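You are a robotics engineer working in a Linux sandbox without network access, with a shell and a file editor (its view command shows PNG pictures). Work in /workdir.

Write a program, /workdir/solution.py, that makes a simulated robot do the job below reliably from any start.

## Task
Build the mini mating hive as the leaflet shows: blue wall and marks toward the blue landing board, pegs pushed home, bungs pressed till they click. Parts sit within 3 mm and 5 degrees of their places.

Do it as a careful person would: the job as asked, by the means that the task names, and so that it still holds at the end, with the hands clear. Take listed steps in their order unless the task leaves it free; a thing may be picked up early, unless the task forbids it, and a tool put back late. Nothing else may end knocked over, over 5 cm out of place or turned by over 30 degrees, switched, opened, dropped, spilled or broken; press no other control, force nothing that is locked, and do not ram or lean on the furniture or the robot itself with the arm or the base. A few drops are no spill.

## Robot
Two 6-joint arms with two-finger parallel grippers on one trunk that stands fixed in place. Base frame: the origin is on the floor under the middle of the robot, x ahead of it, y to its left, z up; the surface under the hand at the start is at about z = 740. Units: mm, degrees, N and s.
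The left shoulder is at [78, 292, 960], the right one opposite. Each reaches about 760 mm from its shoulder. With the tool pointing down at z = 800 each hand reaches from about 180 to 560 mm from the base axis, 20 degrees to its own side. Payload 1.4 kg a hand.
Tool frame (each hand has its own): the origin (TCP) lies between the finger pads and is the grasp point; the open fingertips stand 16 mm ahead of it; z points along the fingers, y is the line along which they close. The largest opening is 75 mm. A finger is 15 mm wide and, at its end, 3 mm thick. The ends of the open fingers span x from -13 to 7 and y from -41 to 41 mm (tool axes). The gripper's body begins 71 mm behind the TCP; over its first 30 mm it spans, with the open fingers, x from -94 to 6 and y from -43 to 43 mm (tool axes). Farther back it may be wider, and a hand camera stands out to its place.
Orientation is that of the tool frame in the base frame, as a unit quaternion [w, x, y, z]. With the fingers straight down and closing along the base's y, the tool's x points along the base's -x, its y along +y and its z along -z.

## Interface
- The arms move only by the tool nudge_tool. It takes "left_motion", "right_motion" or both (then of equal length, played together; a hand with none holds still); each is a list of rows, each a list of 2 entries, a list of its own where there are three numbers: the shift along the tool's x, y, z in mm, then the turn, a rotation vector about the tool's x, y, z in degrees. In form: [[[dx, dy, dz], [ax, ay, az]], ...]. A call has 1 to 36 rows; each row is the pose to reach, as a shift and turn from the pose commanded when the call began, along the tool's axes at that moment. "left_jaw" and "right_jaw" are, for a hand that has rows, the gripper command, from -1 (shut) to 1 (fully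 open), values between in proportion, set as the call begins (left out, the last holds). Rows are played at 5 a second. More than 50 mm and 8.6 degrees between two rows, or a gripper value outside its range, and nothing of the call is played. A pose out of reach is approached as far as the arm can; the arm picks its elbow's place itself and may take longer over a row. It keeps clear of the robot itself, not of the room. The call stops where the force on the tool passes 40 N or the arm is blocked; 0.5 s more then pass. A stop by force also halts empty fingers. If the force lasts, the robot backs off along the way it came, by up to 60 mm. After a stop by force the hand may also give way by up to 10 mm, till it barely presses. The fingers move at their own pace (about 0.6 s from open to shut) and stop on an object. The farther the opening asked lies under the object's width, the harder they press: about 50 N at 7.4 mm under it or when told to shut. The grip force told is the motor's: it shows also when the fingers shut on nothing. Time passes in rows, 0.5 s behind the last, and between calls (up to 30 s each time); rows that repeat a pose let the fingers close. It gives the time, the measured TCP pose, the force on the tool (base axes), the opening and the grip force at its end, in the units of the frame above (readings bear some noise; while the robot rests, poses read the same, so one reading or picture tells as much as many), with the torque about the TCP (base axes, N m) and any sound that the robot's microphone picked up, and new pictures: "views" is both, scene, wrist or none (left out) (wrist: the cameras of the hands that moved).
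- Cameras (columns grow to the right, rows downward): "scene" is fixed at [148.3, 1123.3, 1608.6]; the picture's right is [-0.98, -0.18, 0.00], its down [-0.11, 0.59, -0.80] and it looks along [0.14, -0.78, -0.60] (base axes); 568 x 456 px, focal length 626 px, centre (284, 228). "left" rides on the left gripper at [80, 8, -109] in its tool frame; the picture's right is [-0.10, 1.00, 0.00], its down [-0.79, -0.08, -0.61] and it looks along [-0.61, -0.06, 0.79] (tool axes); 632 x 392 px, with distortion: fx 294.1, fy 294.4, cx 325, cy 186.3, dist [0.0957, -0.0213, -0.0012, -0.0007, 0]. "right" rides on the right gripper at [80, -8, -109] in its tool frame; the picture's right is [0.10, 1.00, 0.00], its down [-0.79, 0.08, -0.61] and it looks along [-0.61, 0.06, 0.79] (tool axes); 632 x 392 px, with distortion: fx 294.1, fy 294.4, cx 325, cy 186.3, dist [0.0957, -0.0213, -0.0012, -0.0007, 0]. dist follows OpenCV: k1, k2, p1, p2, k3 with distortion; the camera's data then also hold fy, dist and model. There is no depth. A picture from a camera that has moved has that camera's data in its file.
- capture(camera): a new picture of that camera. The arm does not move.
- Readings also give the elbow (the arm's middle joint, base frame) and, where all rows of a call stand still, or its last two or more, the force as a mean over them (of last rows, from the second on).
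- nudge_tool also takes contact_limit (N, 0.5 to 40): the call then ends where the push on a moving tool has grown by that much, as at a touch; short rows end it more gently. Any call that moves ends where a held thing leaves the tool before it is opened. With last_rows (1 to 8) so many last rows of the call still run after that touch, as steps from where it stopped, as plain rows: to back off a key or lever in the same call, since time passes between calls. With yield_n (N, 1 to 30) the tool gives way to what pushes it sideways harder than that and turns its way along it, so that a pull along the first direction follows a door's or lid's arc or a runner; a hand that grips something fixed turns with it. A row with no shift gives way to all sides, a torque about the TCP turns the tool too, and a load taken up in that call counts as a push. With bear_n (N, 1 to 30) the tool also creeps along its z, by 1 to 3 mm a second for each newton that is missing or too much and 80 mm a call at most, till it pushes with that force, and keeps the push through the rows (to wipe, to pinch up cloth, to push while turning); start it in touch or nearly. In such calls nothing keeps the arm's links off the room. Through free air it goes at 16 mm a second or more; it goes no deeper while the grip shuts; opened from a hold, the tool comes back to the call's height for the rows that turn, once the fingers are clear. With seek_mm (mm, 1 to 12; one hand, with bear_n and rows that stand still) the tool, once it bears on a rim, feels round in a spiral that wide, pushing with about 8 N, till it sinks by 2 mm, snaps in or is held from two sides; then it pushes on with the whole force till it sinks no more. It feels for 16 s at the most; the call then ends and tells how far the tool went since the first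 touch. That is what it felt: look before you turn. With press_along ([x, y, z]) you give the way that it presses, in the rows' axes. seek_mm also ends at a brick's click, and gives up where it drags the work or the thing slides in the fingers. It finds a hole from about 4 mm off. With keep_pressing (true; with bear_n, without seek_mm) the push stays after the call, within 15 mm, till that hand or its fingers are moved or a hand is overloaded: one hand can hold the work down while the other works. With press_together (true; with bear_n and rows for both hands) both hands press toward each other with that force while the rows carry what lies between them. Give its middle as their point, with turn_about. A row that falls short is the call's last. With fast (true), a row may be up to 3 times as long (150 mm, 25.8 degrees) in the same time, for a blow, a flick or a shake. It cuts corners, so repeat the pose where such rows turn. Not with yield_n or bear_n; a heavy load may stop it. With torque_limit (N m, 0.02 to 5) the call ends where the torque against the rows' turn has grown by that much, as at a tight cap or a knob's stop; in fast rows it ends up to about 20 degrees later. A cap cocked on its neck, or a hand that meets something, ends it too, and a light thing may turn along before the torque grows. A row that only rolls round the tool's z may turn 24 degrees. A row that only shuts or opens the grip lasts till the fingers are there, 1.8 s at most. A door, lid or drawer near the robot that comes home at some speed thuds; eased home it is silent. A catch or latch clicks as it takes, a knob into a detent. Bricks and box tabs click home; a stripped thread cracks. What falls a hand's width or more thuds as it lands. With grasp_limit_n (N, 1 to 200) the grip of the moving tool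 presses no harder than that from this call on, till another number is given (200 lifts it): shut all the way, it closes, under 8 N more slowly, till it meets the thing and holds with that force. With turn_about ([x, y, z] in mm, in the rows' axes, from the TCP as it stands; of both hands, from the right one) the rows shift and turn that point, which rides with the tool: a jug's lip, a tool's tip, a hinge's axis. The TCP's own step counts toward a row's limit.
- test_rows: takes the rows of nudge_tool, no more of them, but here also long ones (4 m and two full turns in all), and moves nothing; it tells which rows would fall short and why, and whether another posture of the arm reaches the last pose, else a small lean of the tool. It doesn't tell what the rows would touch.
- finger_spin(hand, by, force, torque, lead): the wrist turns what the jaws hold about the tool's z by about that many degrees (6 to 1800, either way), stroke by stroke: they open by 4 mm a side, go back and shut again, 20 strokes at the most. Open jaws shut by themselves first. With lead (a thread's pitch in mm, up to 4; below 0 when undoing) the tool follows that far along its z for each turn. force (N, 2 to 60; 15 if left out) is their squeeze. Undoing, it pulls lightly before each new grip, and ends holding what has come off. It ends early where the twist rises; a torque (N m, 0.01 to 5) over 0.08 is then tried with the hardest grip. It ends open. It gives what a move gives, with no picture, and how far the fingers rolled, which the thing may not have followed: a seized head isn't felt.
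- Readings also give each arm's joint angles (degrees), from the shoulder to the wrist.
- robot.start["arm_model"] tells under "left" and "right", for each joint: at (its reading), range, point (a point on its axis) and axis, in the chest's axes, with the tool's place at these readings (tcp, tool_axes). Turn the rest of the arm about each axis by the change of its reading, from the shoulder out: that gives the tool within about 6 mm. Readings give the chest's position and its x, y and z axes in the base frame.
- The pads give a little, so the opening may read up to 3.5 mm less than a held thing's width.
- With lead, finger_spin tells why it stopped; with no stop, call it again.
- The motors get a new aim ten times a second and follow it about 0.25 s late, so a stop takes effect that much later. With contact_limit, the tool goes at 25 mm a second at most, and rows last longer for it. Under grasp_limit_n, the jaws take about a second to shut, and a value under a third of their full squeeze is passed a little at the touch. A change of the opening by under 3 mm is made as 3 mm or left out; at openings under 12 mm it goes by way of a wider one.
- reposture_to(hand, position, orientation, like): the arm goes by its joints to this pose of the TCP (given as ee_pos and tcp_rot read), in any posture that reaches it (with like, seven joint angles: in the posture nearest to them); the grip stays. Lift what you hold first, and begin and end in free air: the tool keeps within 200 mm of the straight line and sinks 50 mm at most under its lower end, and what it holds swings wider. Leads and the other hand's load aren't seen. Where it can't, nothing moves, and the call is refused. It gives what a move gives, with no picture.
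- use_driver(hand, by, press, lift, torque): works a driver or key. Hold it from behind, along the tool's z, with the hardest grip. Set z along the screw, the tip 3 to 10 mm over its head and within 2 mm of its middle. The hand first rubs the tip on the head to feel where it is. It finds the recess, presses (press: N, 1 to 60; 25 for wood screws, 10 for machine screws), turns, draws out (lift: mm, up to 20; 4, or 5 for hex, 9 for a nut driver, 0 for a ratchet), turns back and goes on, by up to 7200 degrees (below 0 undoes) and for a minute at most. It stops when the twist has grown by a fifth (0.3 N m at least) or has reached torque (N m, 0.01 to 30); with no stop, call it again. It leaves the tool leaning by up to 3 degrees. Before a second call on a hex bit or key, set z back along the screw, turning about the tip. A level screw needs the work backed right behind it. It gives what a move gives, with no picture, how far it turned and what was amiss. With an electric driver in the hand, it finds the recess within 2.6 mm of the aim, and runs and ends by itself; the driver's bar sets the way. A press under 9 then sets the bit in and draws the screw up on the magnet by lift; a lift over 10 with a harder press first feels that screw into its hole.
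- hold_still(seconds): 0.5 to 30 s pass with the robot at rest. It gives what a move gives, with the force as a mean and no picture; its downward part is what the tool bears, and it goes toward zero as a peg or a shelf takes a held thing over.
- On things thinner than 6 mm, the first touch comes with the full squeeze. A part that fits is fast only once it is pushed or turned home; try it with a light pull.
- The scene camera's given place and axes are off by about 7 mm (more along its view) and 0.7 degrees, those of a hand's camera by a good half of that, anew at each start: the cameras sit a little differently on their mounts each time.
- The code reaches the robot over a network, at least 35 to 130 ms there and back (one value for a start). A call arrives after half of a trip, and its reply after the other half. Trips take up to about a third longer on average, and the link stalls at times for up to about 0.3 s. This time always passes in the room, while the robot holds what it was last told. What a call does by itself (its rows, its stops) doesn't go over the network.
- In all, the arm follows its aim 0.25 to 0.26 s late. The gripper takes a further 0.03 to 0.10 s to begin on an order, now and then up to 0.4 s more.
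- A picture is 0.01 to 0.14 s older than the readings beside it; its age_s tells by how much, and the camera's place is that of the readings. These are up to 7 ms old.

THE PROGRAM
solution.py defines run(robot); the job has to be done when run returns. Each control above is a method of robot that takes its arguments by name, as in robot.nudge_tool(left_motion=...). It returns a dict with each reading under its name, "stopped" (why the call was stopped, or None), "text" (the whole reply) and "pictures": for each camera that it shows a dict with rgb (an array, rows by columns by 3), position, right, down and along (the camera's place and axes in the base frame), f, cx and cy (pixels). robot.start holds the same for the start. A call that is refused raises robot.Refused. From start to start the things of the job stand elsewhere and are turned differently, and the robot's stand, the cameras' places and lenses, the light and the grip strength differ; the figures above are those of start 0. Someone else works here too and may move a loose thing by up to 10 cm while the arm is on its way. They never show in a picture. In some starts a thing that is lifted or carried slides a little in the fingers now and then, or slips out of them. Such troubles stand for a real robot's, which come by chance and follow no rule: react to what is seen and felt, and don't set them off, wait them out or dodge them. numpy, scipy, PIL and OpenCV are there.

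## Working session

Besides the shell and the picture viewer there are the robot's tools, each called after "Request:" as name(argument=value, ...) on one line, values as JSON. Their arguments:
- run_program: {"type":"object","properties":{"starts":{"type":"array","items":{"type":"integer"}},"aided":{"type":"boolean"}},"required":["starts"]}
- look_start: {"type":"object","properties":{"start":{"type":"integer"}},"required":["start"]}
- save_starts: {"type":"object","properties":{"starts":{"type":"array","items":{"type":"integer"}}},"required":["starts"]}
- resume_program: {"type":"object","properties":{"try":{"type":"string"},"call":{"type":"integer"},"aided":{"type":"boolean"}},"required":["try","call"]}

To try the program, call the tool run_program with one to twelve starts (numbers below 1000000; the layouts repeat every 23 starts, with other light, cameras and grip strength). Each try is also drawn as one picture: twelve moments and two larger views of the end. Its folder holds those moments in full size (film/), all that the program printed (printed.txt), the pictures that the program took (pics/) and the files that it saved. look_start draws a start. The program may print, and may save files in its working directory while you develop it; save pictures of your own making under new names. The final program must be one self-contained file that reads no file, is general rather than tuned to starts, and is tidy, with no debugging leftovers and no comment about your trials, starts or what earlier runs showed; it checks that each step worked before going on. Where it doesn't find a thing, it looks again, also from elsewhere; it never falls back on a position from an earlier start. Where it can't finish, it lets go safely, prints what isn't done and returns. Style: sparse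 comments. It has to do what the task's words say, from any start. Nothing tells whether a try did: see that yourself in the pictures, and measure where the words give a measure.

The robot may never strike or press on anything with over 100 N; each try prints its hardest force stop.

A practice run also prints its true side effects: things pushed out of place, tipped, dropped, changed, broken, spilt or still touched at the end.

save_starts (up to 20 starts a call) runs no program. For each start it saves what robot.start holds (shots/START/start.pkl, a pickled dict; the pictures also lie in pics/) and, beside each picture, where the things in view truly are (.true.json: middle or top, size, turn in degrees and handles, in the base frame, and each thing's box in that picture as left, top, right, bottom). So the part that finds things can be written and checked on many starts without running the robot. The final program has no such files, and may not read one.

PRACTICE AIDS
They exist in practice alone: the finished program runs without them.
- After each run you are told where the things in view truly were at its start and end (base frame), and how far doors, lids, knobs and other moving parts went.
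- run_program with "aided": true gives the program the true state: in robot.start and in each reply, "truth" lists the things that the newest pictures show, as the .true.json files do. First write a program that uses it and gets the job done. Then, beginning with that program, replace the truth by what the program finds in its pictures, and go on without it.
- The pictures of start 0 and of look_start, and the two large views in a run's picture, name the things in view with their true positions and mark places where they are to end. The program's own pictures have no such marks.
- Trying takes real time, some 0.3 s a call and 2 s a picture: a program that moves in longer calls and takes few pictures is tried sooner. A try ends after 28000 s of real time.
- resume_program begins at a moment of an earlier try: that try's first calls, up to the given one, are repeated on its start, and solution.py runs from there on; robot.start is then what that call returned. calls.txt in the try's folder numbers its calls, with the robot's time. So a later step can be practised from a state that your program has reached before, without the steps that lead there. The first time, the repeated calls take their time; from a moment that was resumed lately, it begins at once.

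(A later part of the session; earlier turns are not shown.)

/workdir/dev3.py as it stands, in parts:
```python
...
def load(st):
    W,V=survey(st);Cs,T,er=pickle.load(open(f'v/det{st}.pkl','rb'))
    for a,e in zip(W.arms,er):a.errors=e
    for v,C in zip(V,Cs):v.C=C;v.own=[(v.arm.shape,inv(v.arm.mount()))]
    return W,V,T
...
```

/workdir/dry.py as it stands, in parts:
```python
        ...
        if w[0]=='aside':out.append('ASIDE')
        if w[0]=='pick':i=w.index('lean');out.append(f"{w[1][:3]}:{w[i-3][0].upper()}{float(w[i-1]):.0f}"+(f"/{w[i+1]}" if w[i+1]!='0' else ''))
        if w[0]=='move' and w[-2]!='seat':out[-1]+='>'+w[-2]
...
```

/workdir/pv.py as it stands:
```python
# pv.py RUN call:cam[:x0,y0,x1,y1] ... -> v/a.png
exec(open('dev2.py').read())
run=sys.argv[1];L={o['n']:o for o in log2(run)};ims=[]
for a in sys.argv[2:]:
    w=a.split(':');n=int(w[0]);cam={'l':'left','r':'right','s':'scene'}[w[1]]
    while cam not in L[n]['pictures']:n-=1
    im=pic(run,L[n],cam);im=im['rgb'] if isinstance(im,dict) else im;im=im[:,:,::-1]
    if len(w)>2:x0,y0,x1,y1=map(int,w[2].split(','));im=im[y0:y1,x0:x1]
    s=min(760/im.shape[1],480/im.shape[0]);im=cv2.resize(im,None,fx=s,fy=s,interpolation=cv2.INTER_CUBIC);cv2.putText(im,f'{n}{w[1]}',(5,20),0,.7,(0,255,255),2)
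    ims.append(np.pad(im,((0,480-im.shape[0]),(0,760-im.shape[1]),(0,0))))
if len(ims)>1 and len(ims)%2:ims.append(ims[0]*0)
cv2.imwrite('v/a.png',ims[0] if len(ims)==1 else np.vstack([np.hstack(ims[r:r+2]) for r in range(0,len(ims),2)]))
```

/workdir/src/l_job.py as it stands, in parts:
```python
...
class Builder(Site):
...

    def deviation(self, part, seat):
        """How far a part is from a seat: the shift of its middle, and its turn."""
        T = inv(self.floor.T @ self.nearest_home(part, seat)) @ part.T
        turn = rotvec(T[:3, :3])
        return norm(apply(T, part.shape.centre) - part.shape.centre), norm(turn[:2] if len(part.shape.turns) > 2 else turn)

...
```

Request:
run_program(starts=[0,2,3,4,5,6,9,14], aided=true)

```text
start 0: the program ran to its end; ended at 1722 s after 809 calls; force stops 0; side effects: mn cover is still touched; picture: runs/022_start0/film.png
truly, at the start (base frame, mm): hive floor middle [395.0, 73.0, 747.0], turned -91.0 degrees; long side wall middle [475.0, 361.0, 807.0], turned -96.0 degrees; long side wall middle [508.0, 357.0, 807.0], turned -96.0 degrees; entrance wall middle [373.0, 372.0, 811.0], turned -96.0 degrees; vent wall middle [406.0, 369.0, 811.0], turned -96.0 degrees; feeder partition middle [442.0, 365.0, 800.0], turned -96.0 degrees; floor screen middle [229.0, 190.0, 750.0], turned 6.0 degrees; feeder cup middle [485.0, -299.0, 788.0], turned -70.0 degrees; feeder ladder middle [490.0, -427.0, 789.0], turned 71.0 degrees; mini frame middle [491.0, -163.0, 788.0], turned -91.0 degrees; mini frame middle [529.0, -163.0, 788.0], turned -91.0 degrees; mini frame middle [567.0, -164.0, 788.0], turned -91.0 degrees; mini frame middle [605.0, -164.0, 788.0], turned -91.0 degrees; entrance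 slide middle [211.0, 104.0, 798.0], turned -96.0 degrees; vent slide middle [540.0, 148.0, 744.0], turned 4.0 degrees; inner cover middle [333.0, -209.0, 751.0], turned -95.0 degrees
truly, at the end (base frame, mm): hive floor middle [395.0, 73.0, 747.0], turned -91.0 degrees; long side wall middle [455.0, 60.0, 798.0], turned -91.0 degrees; long side wall middle [335.0, 61.0, 798.0], turned -91.0 degrees; entrance wall middle [396.0, 166.0, 816.0], turned 179.0 degrees; vent wall middle [393.0, -45.0, 817.0], turned -1.0 degrees; feeder partition middle [394.0, 6.0, 805.0], turned 179.0 degrees; feeder cup middle [394.0, -18.0, 798.0], turned 0.0 degrees; feeder ladder middle [538.0, -386.0, 789.0], turned 16.0 degrees; mini frame middle [397.0, 136.0, 817.0], turned 179.0 degrees; mini frame middle [396.0, 101.0, 817.0], turned 179.0 degrees; mini frame middle [395.0, 68.0, 817.0], turned 179.0 degrees; mini frame middle [395.0, 34.0, 817.0], turned 179.0 degrees; entrance slide middle [208.0, 92.0, 798.0], turned -96.0 degrees; vent slide middle [533.0, 155.0, 752.0], turned 14.0 degrees; inner cover middle [315.0, -214.0, 893.0], turned -95.0 degrees; hive lid middle [254.0, 377.0, 753.0], turned -95.0 degrees
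seated 11 failed ['ladder', 'yellow slide', 'white slide', 'cover'] cpu 204

start 2: the program ran to its end; ended at 1595 s after 841 calls; force stops 0; side effects: mn side is still touched; picture: runs/022_start2/film.png
truly, at the start (base frame, mm): hive floor middle [445.0, 130.0, 747.0], turned -90.0 degrees; long side wall middle [555.0, 459.0, 807.0], turned -93.0 degrees; long side wall middle [588.0, 457.0, 807.0], turned -93.0 degrees; entrance wall middle [453.0, 466.0, 811.0], turned -93.0 degrees; vent wall middle [486.0, 464.0, 811.0], turned -93.0 degrees; feeder partition middle [522.0, 461.0, 800.0], turned -93.0 degrees; floor screen middle [288.0, 225.0, 750.0], turned 6.0 degrees; feeder cup middle [465.0, -255.0, 788.0], turned 68.0 degrees; feeder ladder middle [678.0, -213.0, 789.0], turned -178.0 degrees; mini frame middle [442.0, -118.0, 788.0], turned -97.0 degrees; mini frame middle [480.0, -122.0, 788.0], turned -97.0 degrees; mini frame middle [517.0, -127.0, 788.0], turned -97.0 degrees; mini frame middle [555.0, -132.0, 788.0], turned -97.0 degrees; entrance slide middle [236.0, 102.0, 798.0], turned -87.0 degrees; vent slide middle [592.0, 52.0, 744.0], turned -150.0 degrees; inner cover middle [306.0, -195.0, 751.0], turned -97.0 degrees
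truly, at the end (base frame, mm): hive floor middle [462.0, 130.0, 747.0], turned -93.0 degrees; long side wall middle [550.0, 444.0, 835.0], turned -94.0 degrees; long side wall middle [582.0, 428.0, 809.0], turned -95.0 degrees; entrance wall middle [449.0, 440.0, 812.0], turned -95.0 degrees; vent wall middle [481.0, 437.0, 812.0], turned -95.0 degrees; feeder partition middle [518.0, 434.0, 801.0], turned -95.0 degrees; floor screen middle [299.0, 210.0, 750.0], turned -86.0 degrees; feeder cup middle [465.0, -255.0, 788.0], turned 68.0 degrees; feeder ladder middle [678.0, -213.0, 789.0], turned -178.0 degrees; mini frame middle [442.0, -118.0, 788.0], turned -97.0 degrees; mini frame middle [480.0, -122.0, 788.0], turned -97.0 degrees; mini frame middle [517.0, -127.0, 788.0], turned -97.0 degrees; mini frame middle [555.0, -132.0, 788.0], turned -97.0 degrees; entrance slide middle [236.0, 102.0, 798.0], turned -87.0 degrees; inner cover middle [306.0, -195.0, 751.0], turned -97.0 degrees; hive lid middle [319.0, 420.0, 753.0], turned -79.0 degrees
seated 0 failed ['screen', 'long wall'] cpu 160

start 3: the program ran to its end; ended at 903 s after 355 calls; force stops 0; side effects: mn plug is still touched; picture: runs/022_start3/film.png
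truly, at the start (base frame, mm): hive floor middle [395.0, 80.0, 747.0], turned -90.0 degrees; long side wall middle [504.0, 351.0, 807.0], turned -80.0 degrees; long side wall middle [537.0, 357.0, 807.0], turned -80.0 degrees; entrance wall middle [404.0, 333.0, 811.0], turned -80.0 degrees; vent wall middle [436.0, 339.0, 811.0], turned -80.0 degrees; feeder partition middle [472.0, 345.0, 800.0], turned -80.0 degrees; floor screen middle [223.0, 167.0, 750.0], turned -33.0 degrees; feeder cup middle [620.0, -341.0, 788.0], turned 88.0 degrees; feeder ladder middle [464.0, -339.0, 789.0], turned 118.0 degrees; mini frame middle [391.0, -158.0, 788.0], turned -121.0 degrees; mini frame middle [423.0, -178.0, 788.0], turned -121.0 degrees; mini frame middle [456.0, -198.0, 788.0], turned -121.0 degrees; mini frame middle [488.0, -218.0, 788.0], turned -121.0 degrees; entrance slide middle [303.0, 106.0, 754.0], turned 128.0 degrees; vent slide middle [553.0, -6.0, 744.0], turned -155.0 degrees; inner cover middle [246.0, -230.0, 751.0], turned -91.0 degrees
truly, at the end (base frame, mm): hive floor middle [395.0, 82.0, 747.0], turned -90.0 degrees; long side wall middle [505.0, 351.0, 807.0], turned -80.0 degrees; long side wall middle [537.0, 357.0, 807.0], turned -80.0 degrees; entrance wall middle [404.0, 333.0, 811.0], turned -80.0 degrees; vent wall middle [436.0, 339.0, 811.0], turned -80.0 degrees; feeder partition middle [472.0, 345.0, 800.0], turned -80.0 degrees; floor screen middle [396.0, 94.0, 760.0], turned -90.0 degrees; feeder cup middle [620.0, -341.0, 788.0], turned 88.0 degrees; feeder ladder middle [464.0, -339.0, 789.0], turned 118.0 degrees; mini frame middle [391.0, -158.0, 788.0], turned -121.0 degrees; mini frame middle [423.0, -178.0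, 788.0], turned -121.0 degrees; mini frame middle [456.0, -198.0, 788.0], turned -121.0 degrees; mini frame middle [488.0, -218.0, 788.0], turned -121.0 degrees; entrance slide middle [302.0, 108.0, 754.0], turned 129.0 degrees; vent slide middle [553.0, -6.0, 744.0], turned -155.0 degrees; inner cover middle [246.0, -230.0, 751.0], turned -91.0 degrees
seated 1 failed ['long wall'] cpu 247

start 4: the program ran to its end; ended at 661 s after 277 calls; force stops 0; side effects: mn side is still touched; picture: runs/022_start4/film.png
truly, at the start (base frame, mm): hive floor middle [467.0, 32.0, 747.0], turned -91.0 degrees; long side wall middle [566.0, 351.0, 807.0], turned -97.0 degrees; long side wall middle [599.0, 347.0, 807.0], turned -97.0 degrees; entrance wall middle [465.0, 363.0, 811.0], turned -97.0 degrees; vent wall middle [497.0, 359.0, 811.0], turned -97.0 degrees; feeder partition middle [533.0, 355.0, 800.0], turned -97.0 degrees; floor screen middle [313.0, 119.0, 750.0], turned 110.0 degrees; feeder cup middle [346.0, -473.0, 788.0], turned 160.0 degrees; feeder ladder middle [433.0, -384.0, 789.0], turned 149.0 degrees; mini frame middle [422.0, -213.0, 788.0], turned -101.0 degrees; mini frame middle [459.0, -221.0, 788.0], turned -101.0 degrees; mini frame middle [497.0, -229.0, 788.0], turned -101.0 degrees; mini frame middle [534.0, -236.0, 788.0], turned -101.0 degrees; entrance slide middle [243.0, 19.0, 798.0], turned -90.0 degrees; vent slide middle [289.0, 18.0, 798.0], turned -90.0 degrees; inner cover middle [285.0, -288.0, 751.0], turned -92.0 degrees
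truly, at the end (base frame, mm): hive floor middle [467.0, 29.0, 747.0], turned -91.0 degrees; long side wall middle [527.0, 14.0, 826.0], turned -91.0 degrees; long side wall middle [599.0, 348.0, 807.0], turned -96.0 degrees; entrance wall middle [464.0, 362.0, 811.0], turned -96.0 degrees; vent wall middle [497.0, 359.0, 811.0], turned -96.0 degrees; feeder partition middle [534.0, 355.0, 800.0], turned -96.0 degrees; floor screen middle [468.0, 41.0, 760.0], turned 89.0 degrees; feeder cup middle [346.0, -473.0, 788.0], turned 160.0 degrees; feeder ladder middle [433.0, -384.0, 789.0], turned 149.0 degrees; mini frame middle [422.0, -213.0, 788.0], turned -101.0 degrees; mini frame middle [459.0, -221.0, 788.0], turned -101.0 degrees; mini frame middle [497.0, -229.0, 788.0], turned -101.0 degrees; mini frame middle [534.0, -236.0, 788.0], turned -101.0 degrees; vent slide middle [289.0, 18.0, 798.0], turned -90.0 degrees; inner cover middle [285.0, -288.0, 751.0], turned -92.0 degrees; hive lid middle [312.0, 334.0, 753.0], turned -84.0 degrees
seated 1 failed ['long wall'] cpu 163

start 5: the program ran to its end; ended at 267 s after 124 calls; force stops 0; side effects: mn side is still touched; picture: runs/022_start5/film.png
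truly, at the start (base frame, mm): hive floor middle [477.0, 12.0, 747.0], turned -91.0 degrees; long side wall middle [530.0, 373.0, 807.0], turned -98.0 degrees; long side wall middle [563.0, 369.0, 807.0], turned -98.0 degrees; entrance wall middle [429.0, 388.0, 811.0], turned -98.0 degrees; vent wall middle [461.0, 383.0, 811.0], turned -98.0 degrees; feeder partition middle [497.0, 378.0, 800.0], turned -98.0 degrees; floor screen middle [266.0, 140.0, 750.0], turned -2.0 degrees; feeder cup middle [619.0, -286.0, 788.0], turned 156.0 degrees; feeder ladder middle [478.0, -450.0, 789.0], turned 128.0 degrees; mini frame middle [416.0, -232.0, 788.0], turned -86.0 degrees; mini frame middle [454.0, -229.0, 788.0], turned -86.0 degrees; mini frame middle [492.0, -226.0, 788.0], turned -86.0 degrees; mini frame middle [530.0, -224.0, 788.0], turned -86.0 degrees; entrance slide middle [207.0, 21.0, 744.0], turned 167.0 degrees; vent slide middle [269.0, -170.0, 744.0], turned 43.0 degrees; inner cover middle [298.0, -361.0, 751.0], turned -95.0 degrees
truly, at the end (base frame, mm): hive floor middle [477.0, 12.0, 747.0], turned -91.0 degrees; long side wall middle [537.0, -2.0, 823.0], turned -91.0 degrees; long side wall middle [561.0, 371.0, 807.0], turned -97.0 degrees; entrance wall middle [427.0, 388.0, 811.0], turned -97.0 degrees; vent wall middle [460.0, 384.0, 811.0], turned -97.0 degrees; feeder partition middle [496.0, 379.0, 800.0], turned -97.0 degrees; floor screen middle [476.0, 23.0, 760.0], turned 89.0 degrees; feeder cup middle [619.0, -286.0, 788.0], turned 156.0 degrees; mini frame middle [416.0, -232.0, 788.0], turned -86.0 degrees; mini frame middle [454.0, -229.0, 788.0], turned -86.0 degrees; mini frame middle [492.0, -226.0, 788.0], turned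 -86.0 degrees; mini frame middle [530.0, -224.0, 788.0], turned -86.0 degrees; entrance slide middle [207.0, 21.0, 744.0], turned 167.0 degrees; vent slide middle [269.0, -170.0, 744.0], turned 43.0 degrees; inner cover middle [298.0, -361.0, 751.0], turned -95.0 degrees; hive lid middle [316.0, 329.0, 753.0], turned -89.0 degrees
seated 1 failed ['long wall'] cpu 75

start 6: the program ran to its end; ended at 4193 s after 2083 calls; force stops 1, the hardest at 40 N; side effects: none; picture: runs/022_start6/film.png
truly, at the start (base frame, mm): hive floor middle [445.0, 80.0, 747.0], turned -90.0 degrees; long side wall middle [559.0, 359.0, 807.0], turned -80.0 degrees; long side wall middle [592.0, 364.0, 807.0], turned -80.0 degrees; entrance wall middle [458.0, 341.0, 811.0], turned -80.0 degrees; vent wall middle [491.0, 347.0, 811.0], turned -80.0 degrees; feeder partition middle [527.0, 353.0, 800.0], turned -80.0 degrees; floor screen middle [280.0, 193.0, 750.0], turned -99.0 degrees; feeder cup middle [637.0, -296.0, 788.0], turned 38.0 degrees; feeder ladder middle [533.0, -386.0, 789.0], turned 57.0 degrees; mini frame middle [434.0, -186.0, 788.0], turned -103.0 degrees; mini frame middle [471.0, -195.0, 788.0], turned -103.0 degrees; mini frame middle [508.0, -204.0, 788.0], turned -103.0 degrees; mini frame middle [545.0, -213.0, 788.0], turned -103.0 degrees; entrance slide middle [271.0, -63.0, 751.0], turned -163.0 degrees; vent slide middle [297.0, 68.0, 798.0], turned -90.0 degrees; inner cover middle [298.0, -254.0, 751.0], turned -97.0 degrees
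truly, at the end (base frame, mm): hive floor middle [455.0, 81.0, 747.0], turned -93.0 degrees; long side wall middle [514.0, 65.0, 798.0], turned -93.0 degrees; long side wall middle [394.0, 71.0, 798.0], turned -93.0 degrees; entrance wall middle [459.0, 174.0, 817.0], turned 177.0 degrees; vent wall middle [449.0, -38.0, 816.0], turned -2.0 degrees; feeder partition middle [451.0, 14.0, 805.0], turned 177.0 degrees; floor screen middle [456.0, 92.0, 760.0], turned 87.0 degrees; feeder cup middle [451.0, -10.0, 798.0], turned 177.0 degrees; feeder ladder middle [453.0, -10.0, 803.0], turned -3.0 degrees; mini frame middle [457.0, 109.0, 817.0], turned 177.0 degrees; mini frame middle [455.0, 75.0, 817.0], turned 177.0 degrees; mini frame middle [453.0, 41.0, 817.0], turned 177.0 degrees; entrance slide middle [431.0, 240.0, 749.0], turned -154.0 degrees; inner cover middle [454.0, 67.0, 867.0], turned -93.0 degrees; hive lid middle [455.0, 67.0, 872.0], turned -93.0 degrees; locking peg middle [459.0, 169.0, 873.0], turned -92.0 degrees
seated 18 failed ['bung', 'bung'] cpu 341

start 9: the program ran to its end; ended at 965 s after 373 calls; force stops 0; side effects: mn plug is still touched; picture: runs/022_start9/film.png
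truly, at the start (base frame, mm): hive floor middle [395.0, 48.0, 747.0], turned -91.0 degrees; long side wall middle [470.0, 333.0, 807.0], turned -88.0 degrees; long side wall middle [503.0, 334.0, 807.0], turned -88.0 degrees; entrance wall middle [368.0, 328.0, 811.0], turned -88.0 degrees; vent wall middle [400.0, 330.0, 811.0], turned -88.0 degrees; feeder partition middle [437.0, 331.0, 800.0], turned -88.0 degrees; floor screen middle [229.0, 127.0, 750.0], turned -68.0 degrees; feeder cup middle [577.0, -341.0, 788.0], turned -160.0 degrees; feeder ladder middle [377.0, -468.0, 789.0], turned -151.0 degrees; mini frame middle [425.0, -208.0, 788.0], turned -83.0 degrees; mini frame middle [463.0, -203.0, 788.0], turned -83.0 degrees; mini frame middle [501.0, -199.0, 788.0], turned -83.0 degrees; mini frame middle [538.0, -194.0, 788.0], turned -83.0 degrees; entrance slide middle [314.0, 22.0, 757.0], turned 90.0 degrees; vent slide middle [545.0, 180.0, 744.0], turned -23.0 degrees; inner cover middle [259.0, -263.0, 751.0], turned -93.0 degrees
truly, at the end (base frame, mm): hive floor middle [396.0, 48.0, 747.0], turned -91.0 degrees; long side wall middle [470.0, 334.0, 807.0], turned -88.0 degrees; long side wall middle [503.0, 334.0, 807.0], turned -88.0 degrees; entrance wall middle [367.0, 328.0, 811.0], turned -88.0 degrees; vent wall middle [400.0, 330.0, 811.0], turned -88.0 degrees; feeder partition middle [437.0, 331.0, 800.0], turned -88.0 degrees; floor screen middle [397.0, 59.0, 760.0], turned -91.0 degrees; feeder cup middle [577.0, -341.0, 788.0], turned -160.0 degrees; feeder ladder middle [377.0, -468.0, 789.0], turned -151.0 degrees; mini frame middle [425.0, -208.0, 788.0], turned -83.0 degrees; mini frame middle [463.0, -203.0,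 788.0], turned -83.0 degrees; mini frame middle [501.0, -199.0, 788.0], turned -83.0 degrees; mini frame middle [538.0, -194.0, 788.0], turned -83.0 degrees; entrance slide middle [308.0, 24.0, 757.0], turned 93.0 degrees; vent slide middle [545.0, 180.0, 744.0], turned -23.0 degrees; inner cover middle [259.0, -263.0, 751.0], turned -93.0 degrees
seated 1 failed ['long wall'] cpu 251

start 14: the program ran to its end; ended at 1924 s after 904 calls; force stops 0; side effects: mn door on the floor; mn shutter is still touched; picture: runs/022_start14/film.png
truly, at the start (base frame, mm): hive floor middle [392.0, 128.0, 747.0], turned -89.0 degrees; long side wall middle [478.0, 430.0, 807.0], turned -90.0 degrees; long side wall middle [511.0, 430.0, 807.0], turned -90.0 degrees; entrance wall middle [376.0, 430.0, 811.0], turned -90.0 degrees; vent wall middle [409.0, 430.0, 811.0], turned -90.0 degrees; feeder partition middle [445.0, 430.0, 800.0], turned -90.0 degrees; floor screen middle [232.0, 207.0, 750.0], turned 91.0 degrees; feeder cup middle [438.0, -244.0, 788.0], turned 179.0 degrees; feeder ladder middle [627.0, -141.0, 789.0], turned 91.0 degrees; mini frame middle [374.0, -105.0, 788.0], turned -97.0 degrees; mini frame middle [412.0, -110.0, 788.0], turned -97.0 degrees; mini frame middle [449.0, -114.0, 788.0], turned -97.0 degrees; mini frame middle [487.0, -119.0, 788.0], turned -97.0 degrees; entrance slide middle [190.0, 106.0, 798.0], turned -92.0 degrees; vent slide middle [556.0, 256.0, 744.0], turned -133.0 degrees; inner cover middle [262.0, -224.0, 751.0], turned -89.0 degrees
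truly, at the end (base frame, mm): hive floor middle [394.0, 122.0, 747.0], turned -89.0 degrees; long side wall middle [454.0, 111.0, 798.0], turned -89.0 degrees; long side wall middle [334.0, 108.0, 798.0], turned -89.0 degrees; entrance wall middle [392.0, 216.0, 817.0], turned -179.0 degrees; vent wall middle [397.0, 3.0, 816.0], turned 1.0 degrees; feeder partition middle [395.0, 55.0, 805.0], turned 1.0 degrees; feeder cup middle [396.0, 31.0, 798.0], turned 1.0 degrees; feeder ladder middle [482.0, -339.0, 789.0], turned -17.0 degrees; mini frame middle [393.0, 184.0, 817.0], turned 1.0 degrees; mini frame middle [394.0, 150.0, 817.0], turned 1.0 degrees; mini frame middle [395.0, 117.0, 817.0], turned -179.0 degrees; mini frame middle [396.0, 83.0, 817.0], turned -179.0 degrees; vent slide middle [261.0, -18.0, 1077.0], turned -38.0 degrees; inner cover middle [262.0, -224.0, 751.0], turned -89.0 degrees; hive lid middle [267.0, 431.0, 753.0], turned -89.0 degrees; locking peg middle [189.0, -8.0, 760.0], turned -93.0 degrees
seated 11 failed ['ladder', 'yellow slide', 'white slide'] cpu 269
```

```bash
cd /workdir && cat > sm.py <<'E'
# sm.py RUNGLOB : one compact line of events per run
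import sys,glob,re,itertools
for d in sorted(sum([glob.glob('runs/'+a+'*') for a in sys.argv[1:]],[])):
    out=[]
    for l in open(d+'/dev.txt'):
        w=l.split()
        if len(w)<3 or not w[0].isdigit():
            if 'Error' in l:out.append('**'+l.strip()[:80])
            continue
        n,t=w[:2];w=w[2:]
        if w[0]=='aside':out.append('ASIDE')
        if w[0]=='pick':i=w.index('lean');out.append(f"{w[1][:3]}{n}:{w[i-3][0].upper()}{float(w[i-1]):.0f}"+(f"/{w[i+1]}" if w[i+1]!='0' else ''))
        if w[0]=='move' and w[-2]!='seat':out.append('>'+w[-2])
        if w[0]=='ENTER':out.append('+' if 'ok' in w else '-')
        if w[0]=='pressed':out.append('p')
        if w[0]=='find':out.append('find')
        if w[0]=='pinched':out.append('pinch'+w[2])
        if w[0]=='!!':out.append('!'+('click' if 'click' in l else 'thud' if 'thud' in l else w[1]))
        if w[0]=='deviation':
            a=[float(x) for x in re.findall(r'[\d.]+',l.split('[')[1])]
            if 1.5<a[0]<40 or (a[1]>2 and a[0]<40):out.append(f'dev{a[0]}/{a[1]}')
        if w[0]=='TROUBLE':out.append('T'+n+'('+('mis' if 'Mislaid' in l else l.split("('")[-1].split('("')[-1][4:-3][-24:])+')')
        if w[0]=='FAIL':out.append('**FAIL')
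    s=' '.join(k+(f'x{n}' if n>1 else '') for k,g in itertools.groupby(out) for n in [len(list(g))])
    print(d[5:],t+'s',s.replace(' +','+').replace(' -','-').replace(' >','>'))
E
python3 sm.py 022
```

```text
022_start0 1722s ASIDE bun42:L8>lay p dev2.85/2.0 scr61:L1+ lon87:L1+ lon116:L1+ blu141:L1+x2 gre167:L2+x2 par190:L1+x2 find cup220:R3 !None+x2-x3+ lad282:R2+x2 px2 T309(ladder is stuck)+x2 px2 T325(ladder is stuck)+x2 px2 T341(ladder is stuck)+x2 px2 T357(ladder is stuck)+x2 px2 T371(ladder is stuck)+x2 px2 T387(ladder is stuck)+x2 px2 T405(ladder is stuck)+x2 px2 **FAIL T421(   839  TROUBLE No)>lay fra430:R2+x2 px2 fra458:R2+x2 fra483:R2 T487(mis) find fra495:R2+x2 p fra530:R5/8 T546(mis) find fra555:R5/8+x2 yel589:L4 T597(mis) find yel606:L4 T613(mis) find yel622:L4 T630(mis) find yel639:L4 T652(mis) find yel661:L4 T674(mis) find yel683:L4 T696(mis) find yel705:L4 T718(mis) find yel727:L4 **FAIL whi740:L12 T749(mis) find !None T778(a row can; nothing moved) find T778(a row can; nothing moved) find T778(a row can; nothing moved) find T778(a row can; nothing moved) find T778(a row can; nothing moved) find T778(a row can; nothing moved) find **FAIL cov778:R2 T787(a row can; nothing moved) T788(a row can; nothing moved) T789(a row can; nothing moved) T790(a row can; nothing moved) T791(a row can; nothing moved) T792(a row can; nothing moved) T793(a row can; nothing moved) **FAIL
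022_start14 1924s ASIDE bun42:L8>lay p scr60:R1 !None+ lon101:L1+ lon129:L1+ blu156:L1+x2 gre180:L1+x2 par206:L1+x2 cup229:R3+x2-x2+ lad287:R8/14+x2 px2 T314(ladder is stuck)+x2 px2 T331(ladder is stuck)+x2 px2 T352(ladder is stuck)+x2 px2 T372(ladder is stuck)+x2 px2 T396(ladder is stuck)+x2 px2 T413(ladder is stuck)+x2 px2 T436(ladder is stuck)+x2 px2 **FAIL T460(   895  TROUBLE No)>lay fra468:L2+x2 fra497:L2+x2 dev1.6/0.2 fra529:R2+x2 p fra558:R2+-+ dev1.8/0.1 yel594:L3 !thudx2 T615(mis) find T666(llow slide was not found) find T716(llow slide was not found) find T768(llow slide was not found) find T818(llow slide was not found) find T826( slide cannot be grasped)x2 **FAIL whi826:L10 T835(mis) find whi843:L10>pass T882(mis) find>None T891(lace for the white slide)>None T892(lace for the white slide)>None T893(lace for the white slide)>None T894(lace for the white slide)>None T895(lace for the white slide)>None **FAIL T896(  1908  TROUBLE No)>None T897(lace for the white slide)>None T898(lace for the white slide)>None T899(lace for the white slide)>None T900(lace for the white slide) !None>None T901(lace for the white slide)>None T902(lace for the white slide)>None T903(lace for the white slide)>None **FAIL
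022_start2 1595s ASIDE peg42:R29/-8>lay ASIDE bun73:R8 !None>lay px2 T90(bung is stuck)>lay px2 ASIDE whi102:R36/-32 T111(mis) findx2 whi128:R26>lay px2 T147(mis) findx2 whi163:R26>lay scr178:L1 T192(mis) find scr200:L1 T218(mis) find scr226:L1-x6 T360(screen does not go in)-x6 T451(screen does not go in)-x6 T560(screen does not go in)-x6 T647(screen does not go in)-x6 T737(screen does not go in)-x6 **FAIL T819(  1543  TROUBLE No)>lay lon828:L6/-8>None T841( place for the long wall) T841(se is out of reach)x6 **FAIL
022_start3 903s ASIDE bun42:R25 T55(mis) find bun64:R25>lay px2 T79(bung is stuck)>lay px2 T86(bung is stuck)>lay px2 T93(bung is stuck)>lay px2 T100(bung is stuck)>lay px2 T107(bung is stuck)>lay px2 T114(bung is stuck)>lay px2 **FAIL scr121:L1-+ lon165:L1 T174(mis) find T175(ree way for the left arm) find T205(long wall was not found) find T235(long wall was not found) find T265(long wall was not found) find T295(long wall was not found) find T325(long wall was not found) find **FAIL
022_start4 661s ASIDE find T93(bung was not found) find bun144:L8>lay T161(mis) find bun170:L26>lay px2 scr195:L1+ lon230:L5/8 T249(se is out of reach) T253(se is out of reach) T257(se is out of reach) T261(se is out of reach) T265(se is out of reach) T269(se is out of reach) T273(se is out of reach) **FAIL
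022_start5 267s ASIDE peg42:R10>lay scr57:L2+ lon82:L6/8 T96(se is out of reach) T100(se is out of reach) T104(se is out of reach) T108(se is out of reach) T112(se is out of reach) T116(se is out of reach) T120(se is out of reach) **FAIL
022_start6 4193s ASIDE bun42:L9>lay scr57:L1-x2+ lon120:L1+ T170(mis) findx2 lon190:L1-x6 T302(long wall does not go in)-x6 T409(long wall does not go in)+ lon445:L5/8+ blu481:L1+x2 gre514:L1+-+ par552:L1+-+ cup605:R10/-14-+x3 lad643:R2+x2 px2 T664(ladder is stuck)+x2 px2 T680(ladder is stuck)+x2 px2 T697(ladder is stuck)+x2 px2 T718(ladder is stuck)+x2 px2 T737(ladder is stuck)+x2 px2 T754(ladder is stuck)+x2 px2 fra772:R3+x2 p fra803:R3+x2 p fra835:R2+x2 p fra864:R2+x2 yel895:R8>pass-x6 T1061(low slide does not go in) !stopped T1071( is now the measured one) !Nonex19- !Nonex7+ !Nonex5 whi1102:R2 !Nonex18 T1120(mis) find !Nonex9 whi1129:R2 !Nonex19 T1148(mis) find !Nonex9 find !Nonex8 whi1165:R3 !Nonex39+ !Nonex5 cov1209:L2 !Nonex10 T1219(mis) find !Nonex9 cov1228:L2 !Nonex8 T1236(mis) find !Nonex9 cov1245:L2 !Nonex48- !Nonex31- !Nonex12- !Nonex21- !Nonex10- !Nonex11- !None T1379(cover does not go in) !Nonex13- !Nonex12- !Nonex10- !Nonex10- !Nonex13+ !Nonex6 lid1443:L1 !Nonex12 T1455(mis) find !Nonex8 lid1463:L1 !Nonex12 T1475(mis) find !Nonex8 lid1483:L1 !Nonex20- !Nonex13- !Nonex8- !Nonex11+ !Nonex5 peg1540:R13/-8 !Nonex11>pass !Nonex75 T1626(peg does not go in) !None>lay !Nonex7 find !Nonex9 peg1643:L1 !Nonex37 pinch19.8 !Nonex4 peg1684:L14/-8 !Nonex4 T1688(mis) find !Nonex8 peg1696:L14/-8 !Nonex2 T1698(mis) find !Nonex8 find !Nonex8 peg1714:L14/-8 !Nonex11>lay !Nonex7 peg1732:L2 !Nonex37 pinch19.5 !Nonex4 bun1773:L1 !Nonex4 T1777(mis) find !Nonex9 bun1786:L1 !Nonex3 T1789(mis) find !Nonex9 bun1798:L1 !Nonex3 T1801(mis) find !Nonex9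 bun1810:L1 !Nonex5 T1815(mis) find !Nonex9 bun1824:L1 !Nonex6 T1830(mis) find !Nonex9 bun1839:L1 !Nonex3 T1842(mis) find !Nonex9 bun1851:L1 !Nonex3 T1854(mis) find !Nonex9 bun1863:L1 !Nonex3 **FAIL bun1866:R1 !Nonex25+ !Nonex3 p !None p !None p !None p !stopped T1898( is now the measured one) !Nonex10 T1908(mis) find !Nonex9 bun1917:L1 !Nonex5 T1922(mis) find !Nonex9 bun1931:L1 !Nonex10 T1941(mis) find !Nonex9 bun1950:L1 !Nonex10 T1960(mis) find !Nonex9 find !Nonex9 bun1978:R1 !Nonex43+ !Nonex3 p !None p !None p !None p !stopped T2028( is now the measured one) !Nonex22 T2050(mis) find !Nonex9 bun2059:R1 !Nonex24 **FAIL
022_start9 965s ASIDE bun42:L8>lay p dev4.047/2.0 ASIDE bun59:R25>lay px2 T73(bung is stuck)>lay px2 T80(bung is stuck)>lay px2 T87(bung is stuck)>lay px2 T94(bung is stuck)>lay px2 T101(bung is stuck)>lay px2 T108(bung is stuck)>lay px2 T115(bung is stuck)>lay px2 **FAIL scr122:L1+ lon154:L1 T163(mis) find T193(long wall was not found) find T223(long wall was not found) find T253(long wall was not found) find T283(long wall was not found) find T313(long wall was not found) find T343(long wall was not found) find **FAIL
```

```bash
cd /workdir && cat runs/022*/dev.txt | grep '!!' | cut -c12- | sed 's/[0-9.-]\+/N/g' | cut -c1-330 | sort | uniq -c | sort -rn | head -14; cat > dv.py <<'E'
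import sys,re
run,a,b=sys.argv[1],int(sys.argv[2]),int(sys.argv[3]);keep=sys.argv[4:] 
for l in open(f'runs/{run}/dev.txt'):
    w=l.split()
    if len(w)>2 and w[0].isdigit() and a<=int(w[0])<=b:
        if w[2]=='see':
            k=[x for x in w[4:] if any(x.startswith(p) for p in keep)]
            if k:print(w[0],'see',w[3],*k)
        elif w[2]=='aim' and 'aim' not in keep or w[2]=='!!' and '!!' not in keep:pass
        else:
            s=' '.join([w[0]]+w[2:]).replace('[ ','[').replace(' ]',']')
            s=re.sub(r'-?\d\.\d+e[+-]\d+',lambda m:f'{float(m.group()):.1f}',s)
            if 'F' not in keep:s=re.sub(r' F \[[^\]]*\]','',s)
            if 'floor' not in keep:s=re.sub(r' floor \[.*','',s)
            print(s[:170])
E
python3 dv.py 022_start0 282 312 lad cup F
```

```text
   1009    !! None ['stops so far: N, the hardest at N N']
      4    !! None ['left hand out of reach, approached as far as the arm can: row N (row N: joint N at its end (N is at the shoulder); short by N mm and N degrees)']
      2    !! stopped in row N (right hand): the arm was blocked; the commanded pose is now the measured one ['stops so far: N, the hardest at N N', 'stopped in row N (right hand): the arm was blocked; the commanded pose is now the measured one']
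      1    !! stopped in row N (left hand): the held thing left the tool; the commanded pose is now the measured one ['heard: thud', 'stopped in row N (left hand): the held thing left the tool; the commanded pose is now the measured one']
      1    !! stopped in row N (left hand): the force on the tool passed its limit at N N (the readings are from after the stop); the commanded pose is now the measured one ['stops so far: N, the hardest at N N', 'stopped in row N (left hand): the force on the tool passed its limit at N N (the readings are from after the stop); the comm
      1    !! None ['heard: thud, thud']
      1    !! None ['heard: snap', 'stops so far: N, the hardest at N N']
      1    !! None ["right hand out of reach, approached as far as the arm can: row N (row N: the arm would meet the robot's body; short by N mm and N degrees)"]
282 see lr cup:90/131
282 deviation [0.9 0.3] [-0. -0.1 -0.9 0. 0.2 -0.2]
282 DONE cup
282 CHECKPOINT 7 cpu 95 rss 295
282 pick ladder right seat 2.5 lean 0 w 4.0 [29. 0. 102. 174. 0. -47.]
284 see r lad:60/156
286 see r lad:65/126
287 at grasp [0.7 2.2 2.6 -0.5 -0. 0.1]
288 at grasp [-0. -2.2 -1.7 0.3 0. -0.2]
289 at grasp [0.9 -0.3 0.9 0.2 -0. -0.]
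290 width 3.1 4.0 49.7
292 see r lad:76/170
292 in hand [21.2 0.4 104.3 174.2 0.3 -44.9]
292 move ladder right seat 1.0
293 q right [48. 17. 82. 58. 109. 46.]
295 see lr cup:58/65 lad:64/297
295 in hand [22.2 0.2 101.5 173.7 0.2 -46.8]
297 see lr cup:56/43 lad:62/208
297 in hand [22.4 0.2 101.4 173.7 0.2 -46.8]
297 line 131.3 [-1.3 -1.1 131.2] [0. 0.2 0.2] F [4.7, 4.1, 2.1]
299 see lr cup:57/37 lad:66/204
299 in hand [22.4 0.2 101.1 173.7 0.2 -46.8]
299 line 131.8 [-0.8 1.3 131.2] [0.7 0.4 0.] F [3.8, 5.1, 1.6]
300 ENTER ladder 126 try 0 ok 118.5 [-1.1 -0.3 118.5] [0. 0.2 0.1] F [2.4, 4.2, 1.7]
302 see lr cup:90/90 lad:61/226
302 in hand [22.3 0.1 101.0 173.7 0.3 -46.9]
302 line 99.5 [-0.2 -0.5 99.3] [-0.2 -0.1 0.] F [-1.3, -0.3, 1.5]
304 see lr cup:83/59 lad:53/171
304 in hand [22.4 0.1 100.9 173.8 0.3 -46.8]
304 line 100.1 [-1.4 0.8 99.8] [0.4 0.4 0.2] F [2.3, 4.5, 0.6]
305 ENTER ladder 95 try 0 ok 89.0 [-0.4 -0.2 89.] [-0. 0.1 -0.1] F [3.5, 4.4, 1.1]
306 lowered 4.1 [-1. -0.3 3.9] [0.3 0.2 -0.] F [-0.6, -0.9, 5.1]
307 lowered 4.1 [-1.3 0.6 3.8] [0.4 0.2 0.4] F [-1.7, 0.4, 6.5]
308 pressed 4 4.2 [-2. 0.7 3.9] [0.4 0.3 0.5] F [-1.2, -2.2, 5.8]
309 pressed 8 3.1 [-2.4 -0.7 3.] [0.1 0.4 0.6] F [-0.2, -0.5, 9.2]
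309 TROUBLE Trouble('the ladder is stuck')
310 move ladder right seat 2.1
311 q right [49. 16. 84. 56. 111. 46.]
```

```bash
cd /workdir && python3 -c "
import json
d=json.load(open('shots/0/pics/000_scene.true.json'));print([k for k in d]);
for t in d['things']:
    if t['name'] in('feeder ladder','feeder cup','entrance slide','vent slide','inner cover'):print(t)
"; ls runs/022_start6 | grep -v "^cp"; ls runs/022_start6/film; python3 dv.py 022_start6 765 772 lad cup F; python3 dv.py 022_start0 589 598 yel sma
```

```text
['time_s', 'things']
{'name': 'feeder cup', 'centre': [485.0, -299.0, 788.0], 'size': [82.0, 39.0, 97.0], 'yaw': -70.0, 'tilt': 0, 'foot_top_z': [740.0, 837.0], 'box': [238, 124, 257, 172]}
{'name': 'feeder ladder', 'centre': [490.0, -427.0, 789.0], 'size': [72.0, 30.0, 99.0], 'yaw': 71.0, 'tilt': 0, 'foot_top_z': [740.0, 839.0], 'box': [248, 105, 261, 116]}
{'name': 'entrance slide', 'centre': [211.0, 104.0, 798.0], 'size': [40.0, 20.0, 96.0], 'yaw': -96.0, 'tilt': 1, 'foot_top_z': [750.0, 846.0], 'box': [326, 225, 341, 272]}
{'name': 'vent slide', 'centre': [540.0, 148.0, 744.0], 'size': [40.0, 20.0, 96.0], 'yaw': 4.0, 'tilt': 77, 'foot_top_z': [723.0, 765.0], 'box': [166, 244, 190, 270]}
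{'name': 'inner cover', 'centre': [333.0, -209.0, 751.0], 'size': [226.0, 135.0, 23.0], 'yaw': -95.0, 'tilt': 0, 'foot_top_z': [740.0, 763.0], 'box': [260, 164, 333, 216]}
calls.txt
dev.txt
film
film.png
log.pk
pics
printed.txt
solution.py
00_0s.png
01_85s.png
02_223s.png
03_347s.png
04_673s.png
05_1024s.png
06_1406s.png
07_1920s.png
08_2622s.png
09_3067s.png
10_3592s.png
11_4193s.png
765 lowered 4.1 [-1.7 1. 3.9] [0.3 0.3 -0.1] F [-0.5, 2.6, 6.4]
766 lowered 4.2 [-2. 1.7 3.9] [0.4 0.3 0.1] F [-0.3, 2.2, 8.6]
767 pressed 4 3.8 [-2.5 1.6 3.5] [0.4 0.4 0.2] F [-1.9, -2.1, 6.0]
768 pressed 8 2.5 [-2.9 0. 2.3] [0. 0.4 0.3] F [-1.9, -2.8, 10.2]
772 see lr cup:57/147 lad:45/55
772 deviation [0.8 0.6] [0.7 -0.2 0.1 -0.0 -0.9 -179.8]
772 DONE ladder
772 CHECKPOINT 8 cpu 146 rss 290
772 pick frame right seat 3.0 lean 0 w 18.0 [-29. 0. 82. 0. 135. -0.]
589 see lr smar:76/344 yel:96/99
589 deviation [1.1 0.1] [-0.1 0.4 1.0 0.1 0.1 180.0]
589 DONE frame
589 CHECKPOINT 12 cpu 137 rss 295
589 pick yellow slide left seat 3.6 lean 0 w 40.0 [0. 0. 95. 127. -127. 0.]
592 see l smar:93/322 yel:89/84
594 see l smar:92/302 yel:92/90
595 at grasp [0.8 -14.9 -16. 0.1 -0.5 3.7]
597 see l smar:90/294 yel:39/93
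597 TROUBLE Mislaid('the yellow slide is not where it was thought to be')
597 find yellow slide
```

```bash
cd /workdir && rm -f v/a.png; python3 pv.py 022_start0 286:r 292:r 295:l 295:r
```

```text
(no output)
```

```bash
cd /workdir && cat src/d_view.py | sed -n 1,60p; sed -n 20,60p dev2.py
```

```text
# ---------------------------------------------------------------- pictures

NEAR = 25.


def features(rgb):
    total = rgb.sum(-1, keepdims=True)
    return np.concatenate([2.2 * np.sqrt(total / 765 + .01), -3 * np.diff(rgb, axis=-1) / (total + 45)], -1).astype(np.float32)


def sample(image, uv):
    uv = np.asarray(uv, np.float32)
    return cv2.remap(image, uv[..., 0], uv[..., 1], cv2.INTER_LINEAR, borderMode=cv2.BORDER_REPLICATE)


class Edges:
    """Points along the visible edges of a shape, with the colours expected on their two sides."""

    def __init__(self, **columns):
        self.__dict__.update(columns)

    def only(self, keep):
        return Edges(**{name: column[keep] for name, column in self.__dict__.items()})

    def __len__(self):
        return len(self.points)


class View:
    """An undistorted picture. Shapes are given to it as (shape, pose in the camera's frame)."""

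    def __init__(self, picture, arm=None, postures=()):
        self.arm, self.postures = arm, postures
        self.h, self.w = picture["rgb"].shape[:2]
        self.f, self.c = picture["f"], np.array([picture["cx"], picture["cy"]])
        lens = np.array([[self.f, 0, self.c[0]], [0, picture.get("fy", self.f), self.c[1]], [0, 0, 1]])
        ideal = np.array([[self.f, 0, self.c[0]], [0, self.f, self.c[1]], [0, 0, 1]])
        distortion = np.array(picture.get("dist", np.zeros(5)), float)
        mx, my = cv2.initUndistortRectifyMap(lens, distortion, None, ideal, (self.w, self.h), cv2.CV_32FC1)
        self.rgb = cv2.remap(picture["rgb"], mx, my, cv2.INTER_CUBIC, borderMode=cv2.BORDER_REPLICATE)
        self.valid = (mx > 1) & (mx < self.w - 2) & (my > 1) & (my < self.h - 2)
        self.behind_hand = np.arange(self.h)[:, None] > self.c[1] + .42 * self.f
        U, _, V = np.linalg.svd(np.c_[picture["right"], picture["down"], picture["along"]])
        self.camera = pose(picture["position"], U @ V)

    @property
    @functools.lru_cache(1)
    def light(self):
        return cv2.GaussianBlur(cv2.LUT(self.rgb, (255 * np.linspace(0, 1, 256) ** 2.2).astype(np.float32)), (0, 0), .6)

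    def pixels(self, P):
        return P[..., :2] / np.maximum(P[..., 2:], 1) * self.f + self.c

    def rays(self, uv):
        uv = np.asarray(uv, float)
        return np.concatenate([(uv - self.c) / self.f, np.ones(uv.shape[:-1] + (1,))], -1)

    def may_show(self, shape, T):
        x, y, z = apply(T, shape.centre)
def rectify(v,T,axis,h,a0,a1,b0,b1,s=4):
    A,B=np.meshgrid(np.arange(a0*s,a1*s+1)/s,np.arange(b1*s,b0*s-1,-1)/s);P=np.stack([A,B,A*0+h],-1)[...,AXIS_ORDER[axis]]
    uv=v.pixels(apply(T,P)).astype(np.float32);return cv2.remap(v.rgb,uv[...,0],uv[...,1],cv2.INTER_CUBIC)
def br(im,g=.7): return (255*(im/255)**g).astype(np.uint8)
exec('def grid'+open('dev.py').read().split('def grid')[1].split('PLY=')[0].replace('rgb=False','rgb=True'))
def R4(v,T,axis,h,a0,a1,b0,b1,s=4,st=10): return grid(br(rectify(v,T,axis,h,a0,a1,b0,b1,s)),a0,a1,b0,b1,s,st)
def shapefit(build,obs,fixed=(),Rs=(4,3,2,2),psig=3.,p0=None,verbose=True):
    """obs: dict(v, T=cam<-model, sig=pose prior, cam=[other items], g=group sharing one model pose shift)"""
    p0=dict(p0 or defaults(build));p=dict(p0);keys=[k for k in p if k not in fixed and isinstance(p[k],(int,float))];n=len(keys)
    gs={}
    for ob in obs: ob.setdefault('g',id(ob));gs.setdefault(ob['g'],len(gs));ob['x']=np.zeros(6);ob.setdefault('T0',ob['T'])
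    N=n+6*len(gs);Y=np.zeros(N);pr=np.r_[[psig]*n,np.zeros(N-n)]
    for ob in obs:k=n+6*gs[ob['g']];pr[k:k+6]=ob.get('gsig',(3,3,3,2,2,2));ob['k']=k
    for R in Rs:
        sh=build(**p);dV=np.stack([(build(**{**p,k:p[k]+.01}).vertices-sh.vertices)/.01 for k in keys]+[sh.vertices*0],-1)[...,:n];data=[]
        for ob in obs:
            v=ob['v'];k=ob['k'];T=ob['T']=ob['T0']@twist(Y[k:k+6]+ob['x']);e=v.edges([(sh,T)]+ob.get('cam',[]),[0],v.camera[2,:3],3.)[0]
            if len(e)<8:continue
            J=v.jacobian(e,T);E=sh.edges[e.index];t=e.share[:,None,None];K=np.zeros((len(e),N));K[:,:n]=np.einsum('ni,nik->nk',J[:,:3],dV[E[:,0]]*(1-t)+dV[E[:,1]]*t);K[:,k:k+6]=J
            data.append([ob,v.scan(e,R),J,K,np.zeros(6)])
        y=np.zeros(N)
        for s in (R*.7,R*.5,R*.35,R*.35):
            H=np.diag(1/pr**2);b=-Y/pr**2;back=[]
            for ob,sc,J,K,x in data:
                Pi=np.diag(1/np.square(ob.get('sig',(.5,.5,.5,.15,.15,.15))));ex=J@x+K@y;d,w=nearest_steps(sc,ex,max(s,1));r=d-ex;c=max(s*.5,.4);ww=w/(c*c+r*r)/5
                A=np.linalg.inv(J.T*ww@J+Pi);B=J.T*ww@K;e=J.T@(ww*d)-Pi@ob['x'];H+=K.T*ww@K-B.T@A@B;b+=K.T@(ww*d)-B.T@A@e;back.append((A,B,e));ob['inl']=((abs(r)<.8)&(w>0)).mean()
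            y=np.linalg.solve(H,b)
            for D,(A,B,e) in zip(data,back):D[4]=A@(e-B@y)
        for D in data:D[0]['x']=D[0]['x']+D[4]
        Y+=y
        for i,k in enumerate(keys):p[k]=p0[k]+Y[i]
    for ob in obs:ob['T']=ob['T0']@twist(Y[ob['k']:ob['k']+6]+ob['x'])
    sd=np.sqrt(np.diag(np.linalg.inv(H)))
    if verbose:print(' '.join(f'{k}={p[k]:.2f}'+(f'(±{s:.1f})' if s>.15 else '') for k,s in zip(keys,sd)));print('inl',np.percentile([ob['inl'] for ob in obs if 'inl' in ob],[0,25,50,75,100]),len(data))
    return p
def flat(t,z=740): return pose([*t['centre'][:2],z],rz(t['yaw']))
def replay(run,st,add=None,verbose=False,passes=1):
    """calibrates on the floor; returns world and (index, arm, view, camera pose) for each picture"""
    W=World();W.arms+=[ArmModel(W,'left'),ArmModel(W,'right')];s=start(st);A={a.name:a for a in W.arms}
    for a in W.arms:a.read(s)
    for a in W.arms:W.find_fingers(a,View(s['pictures'][a.name]))
```

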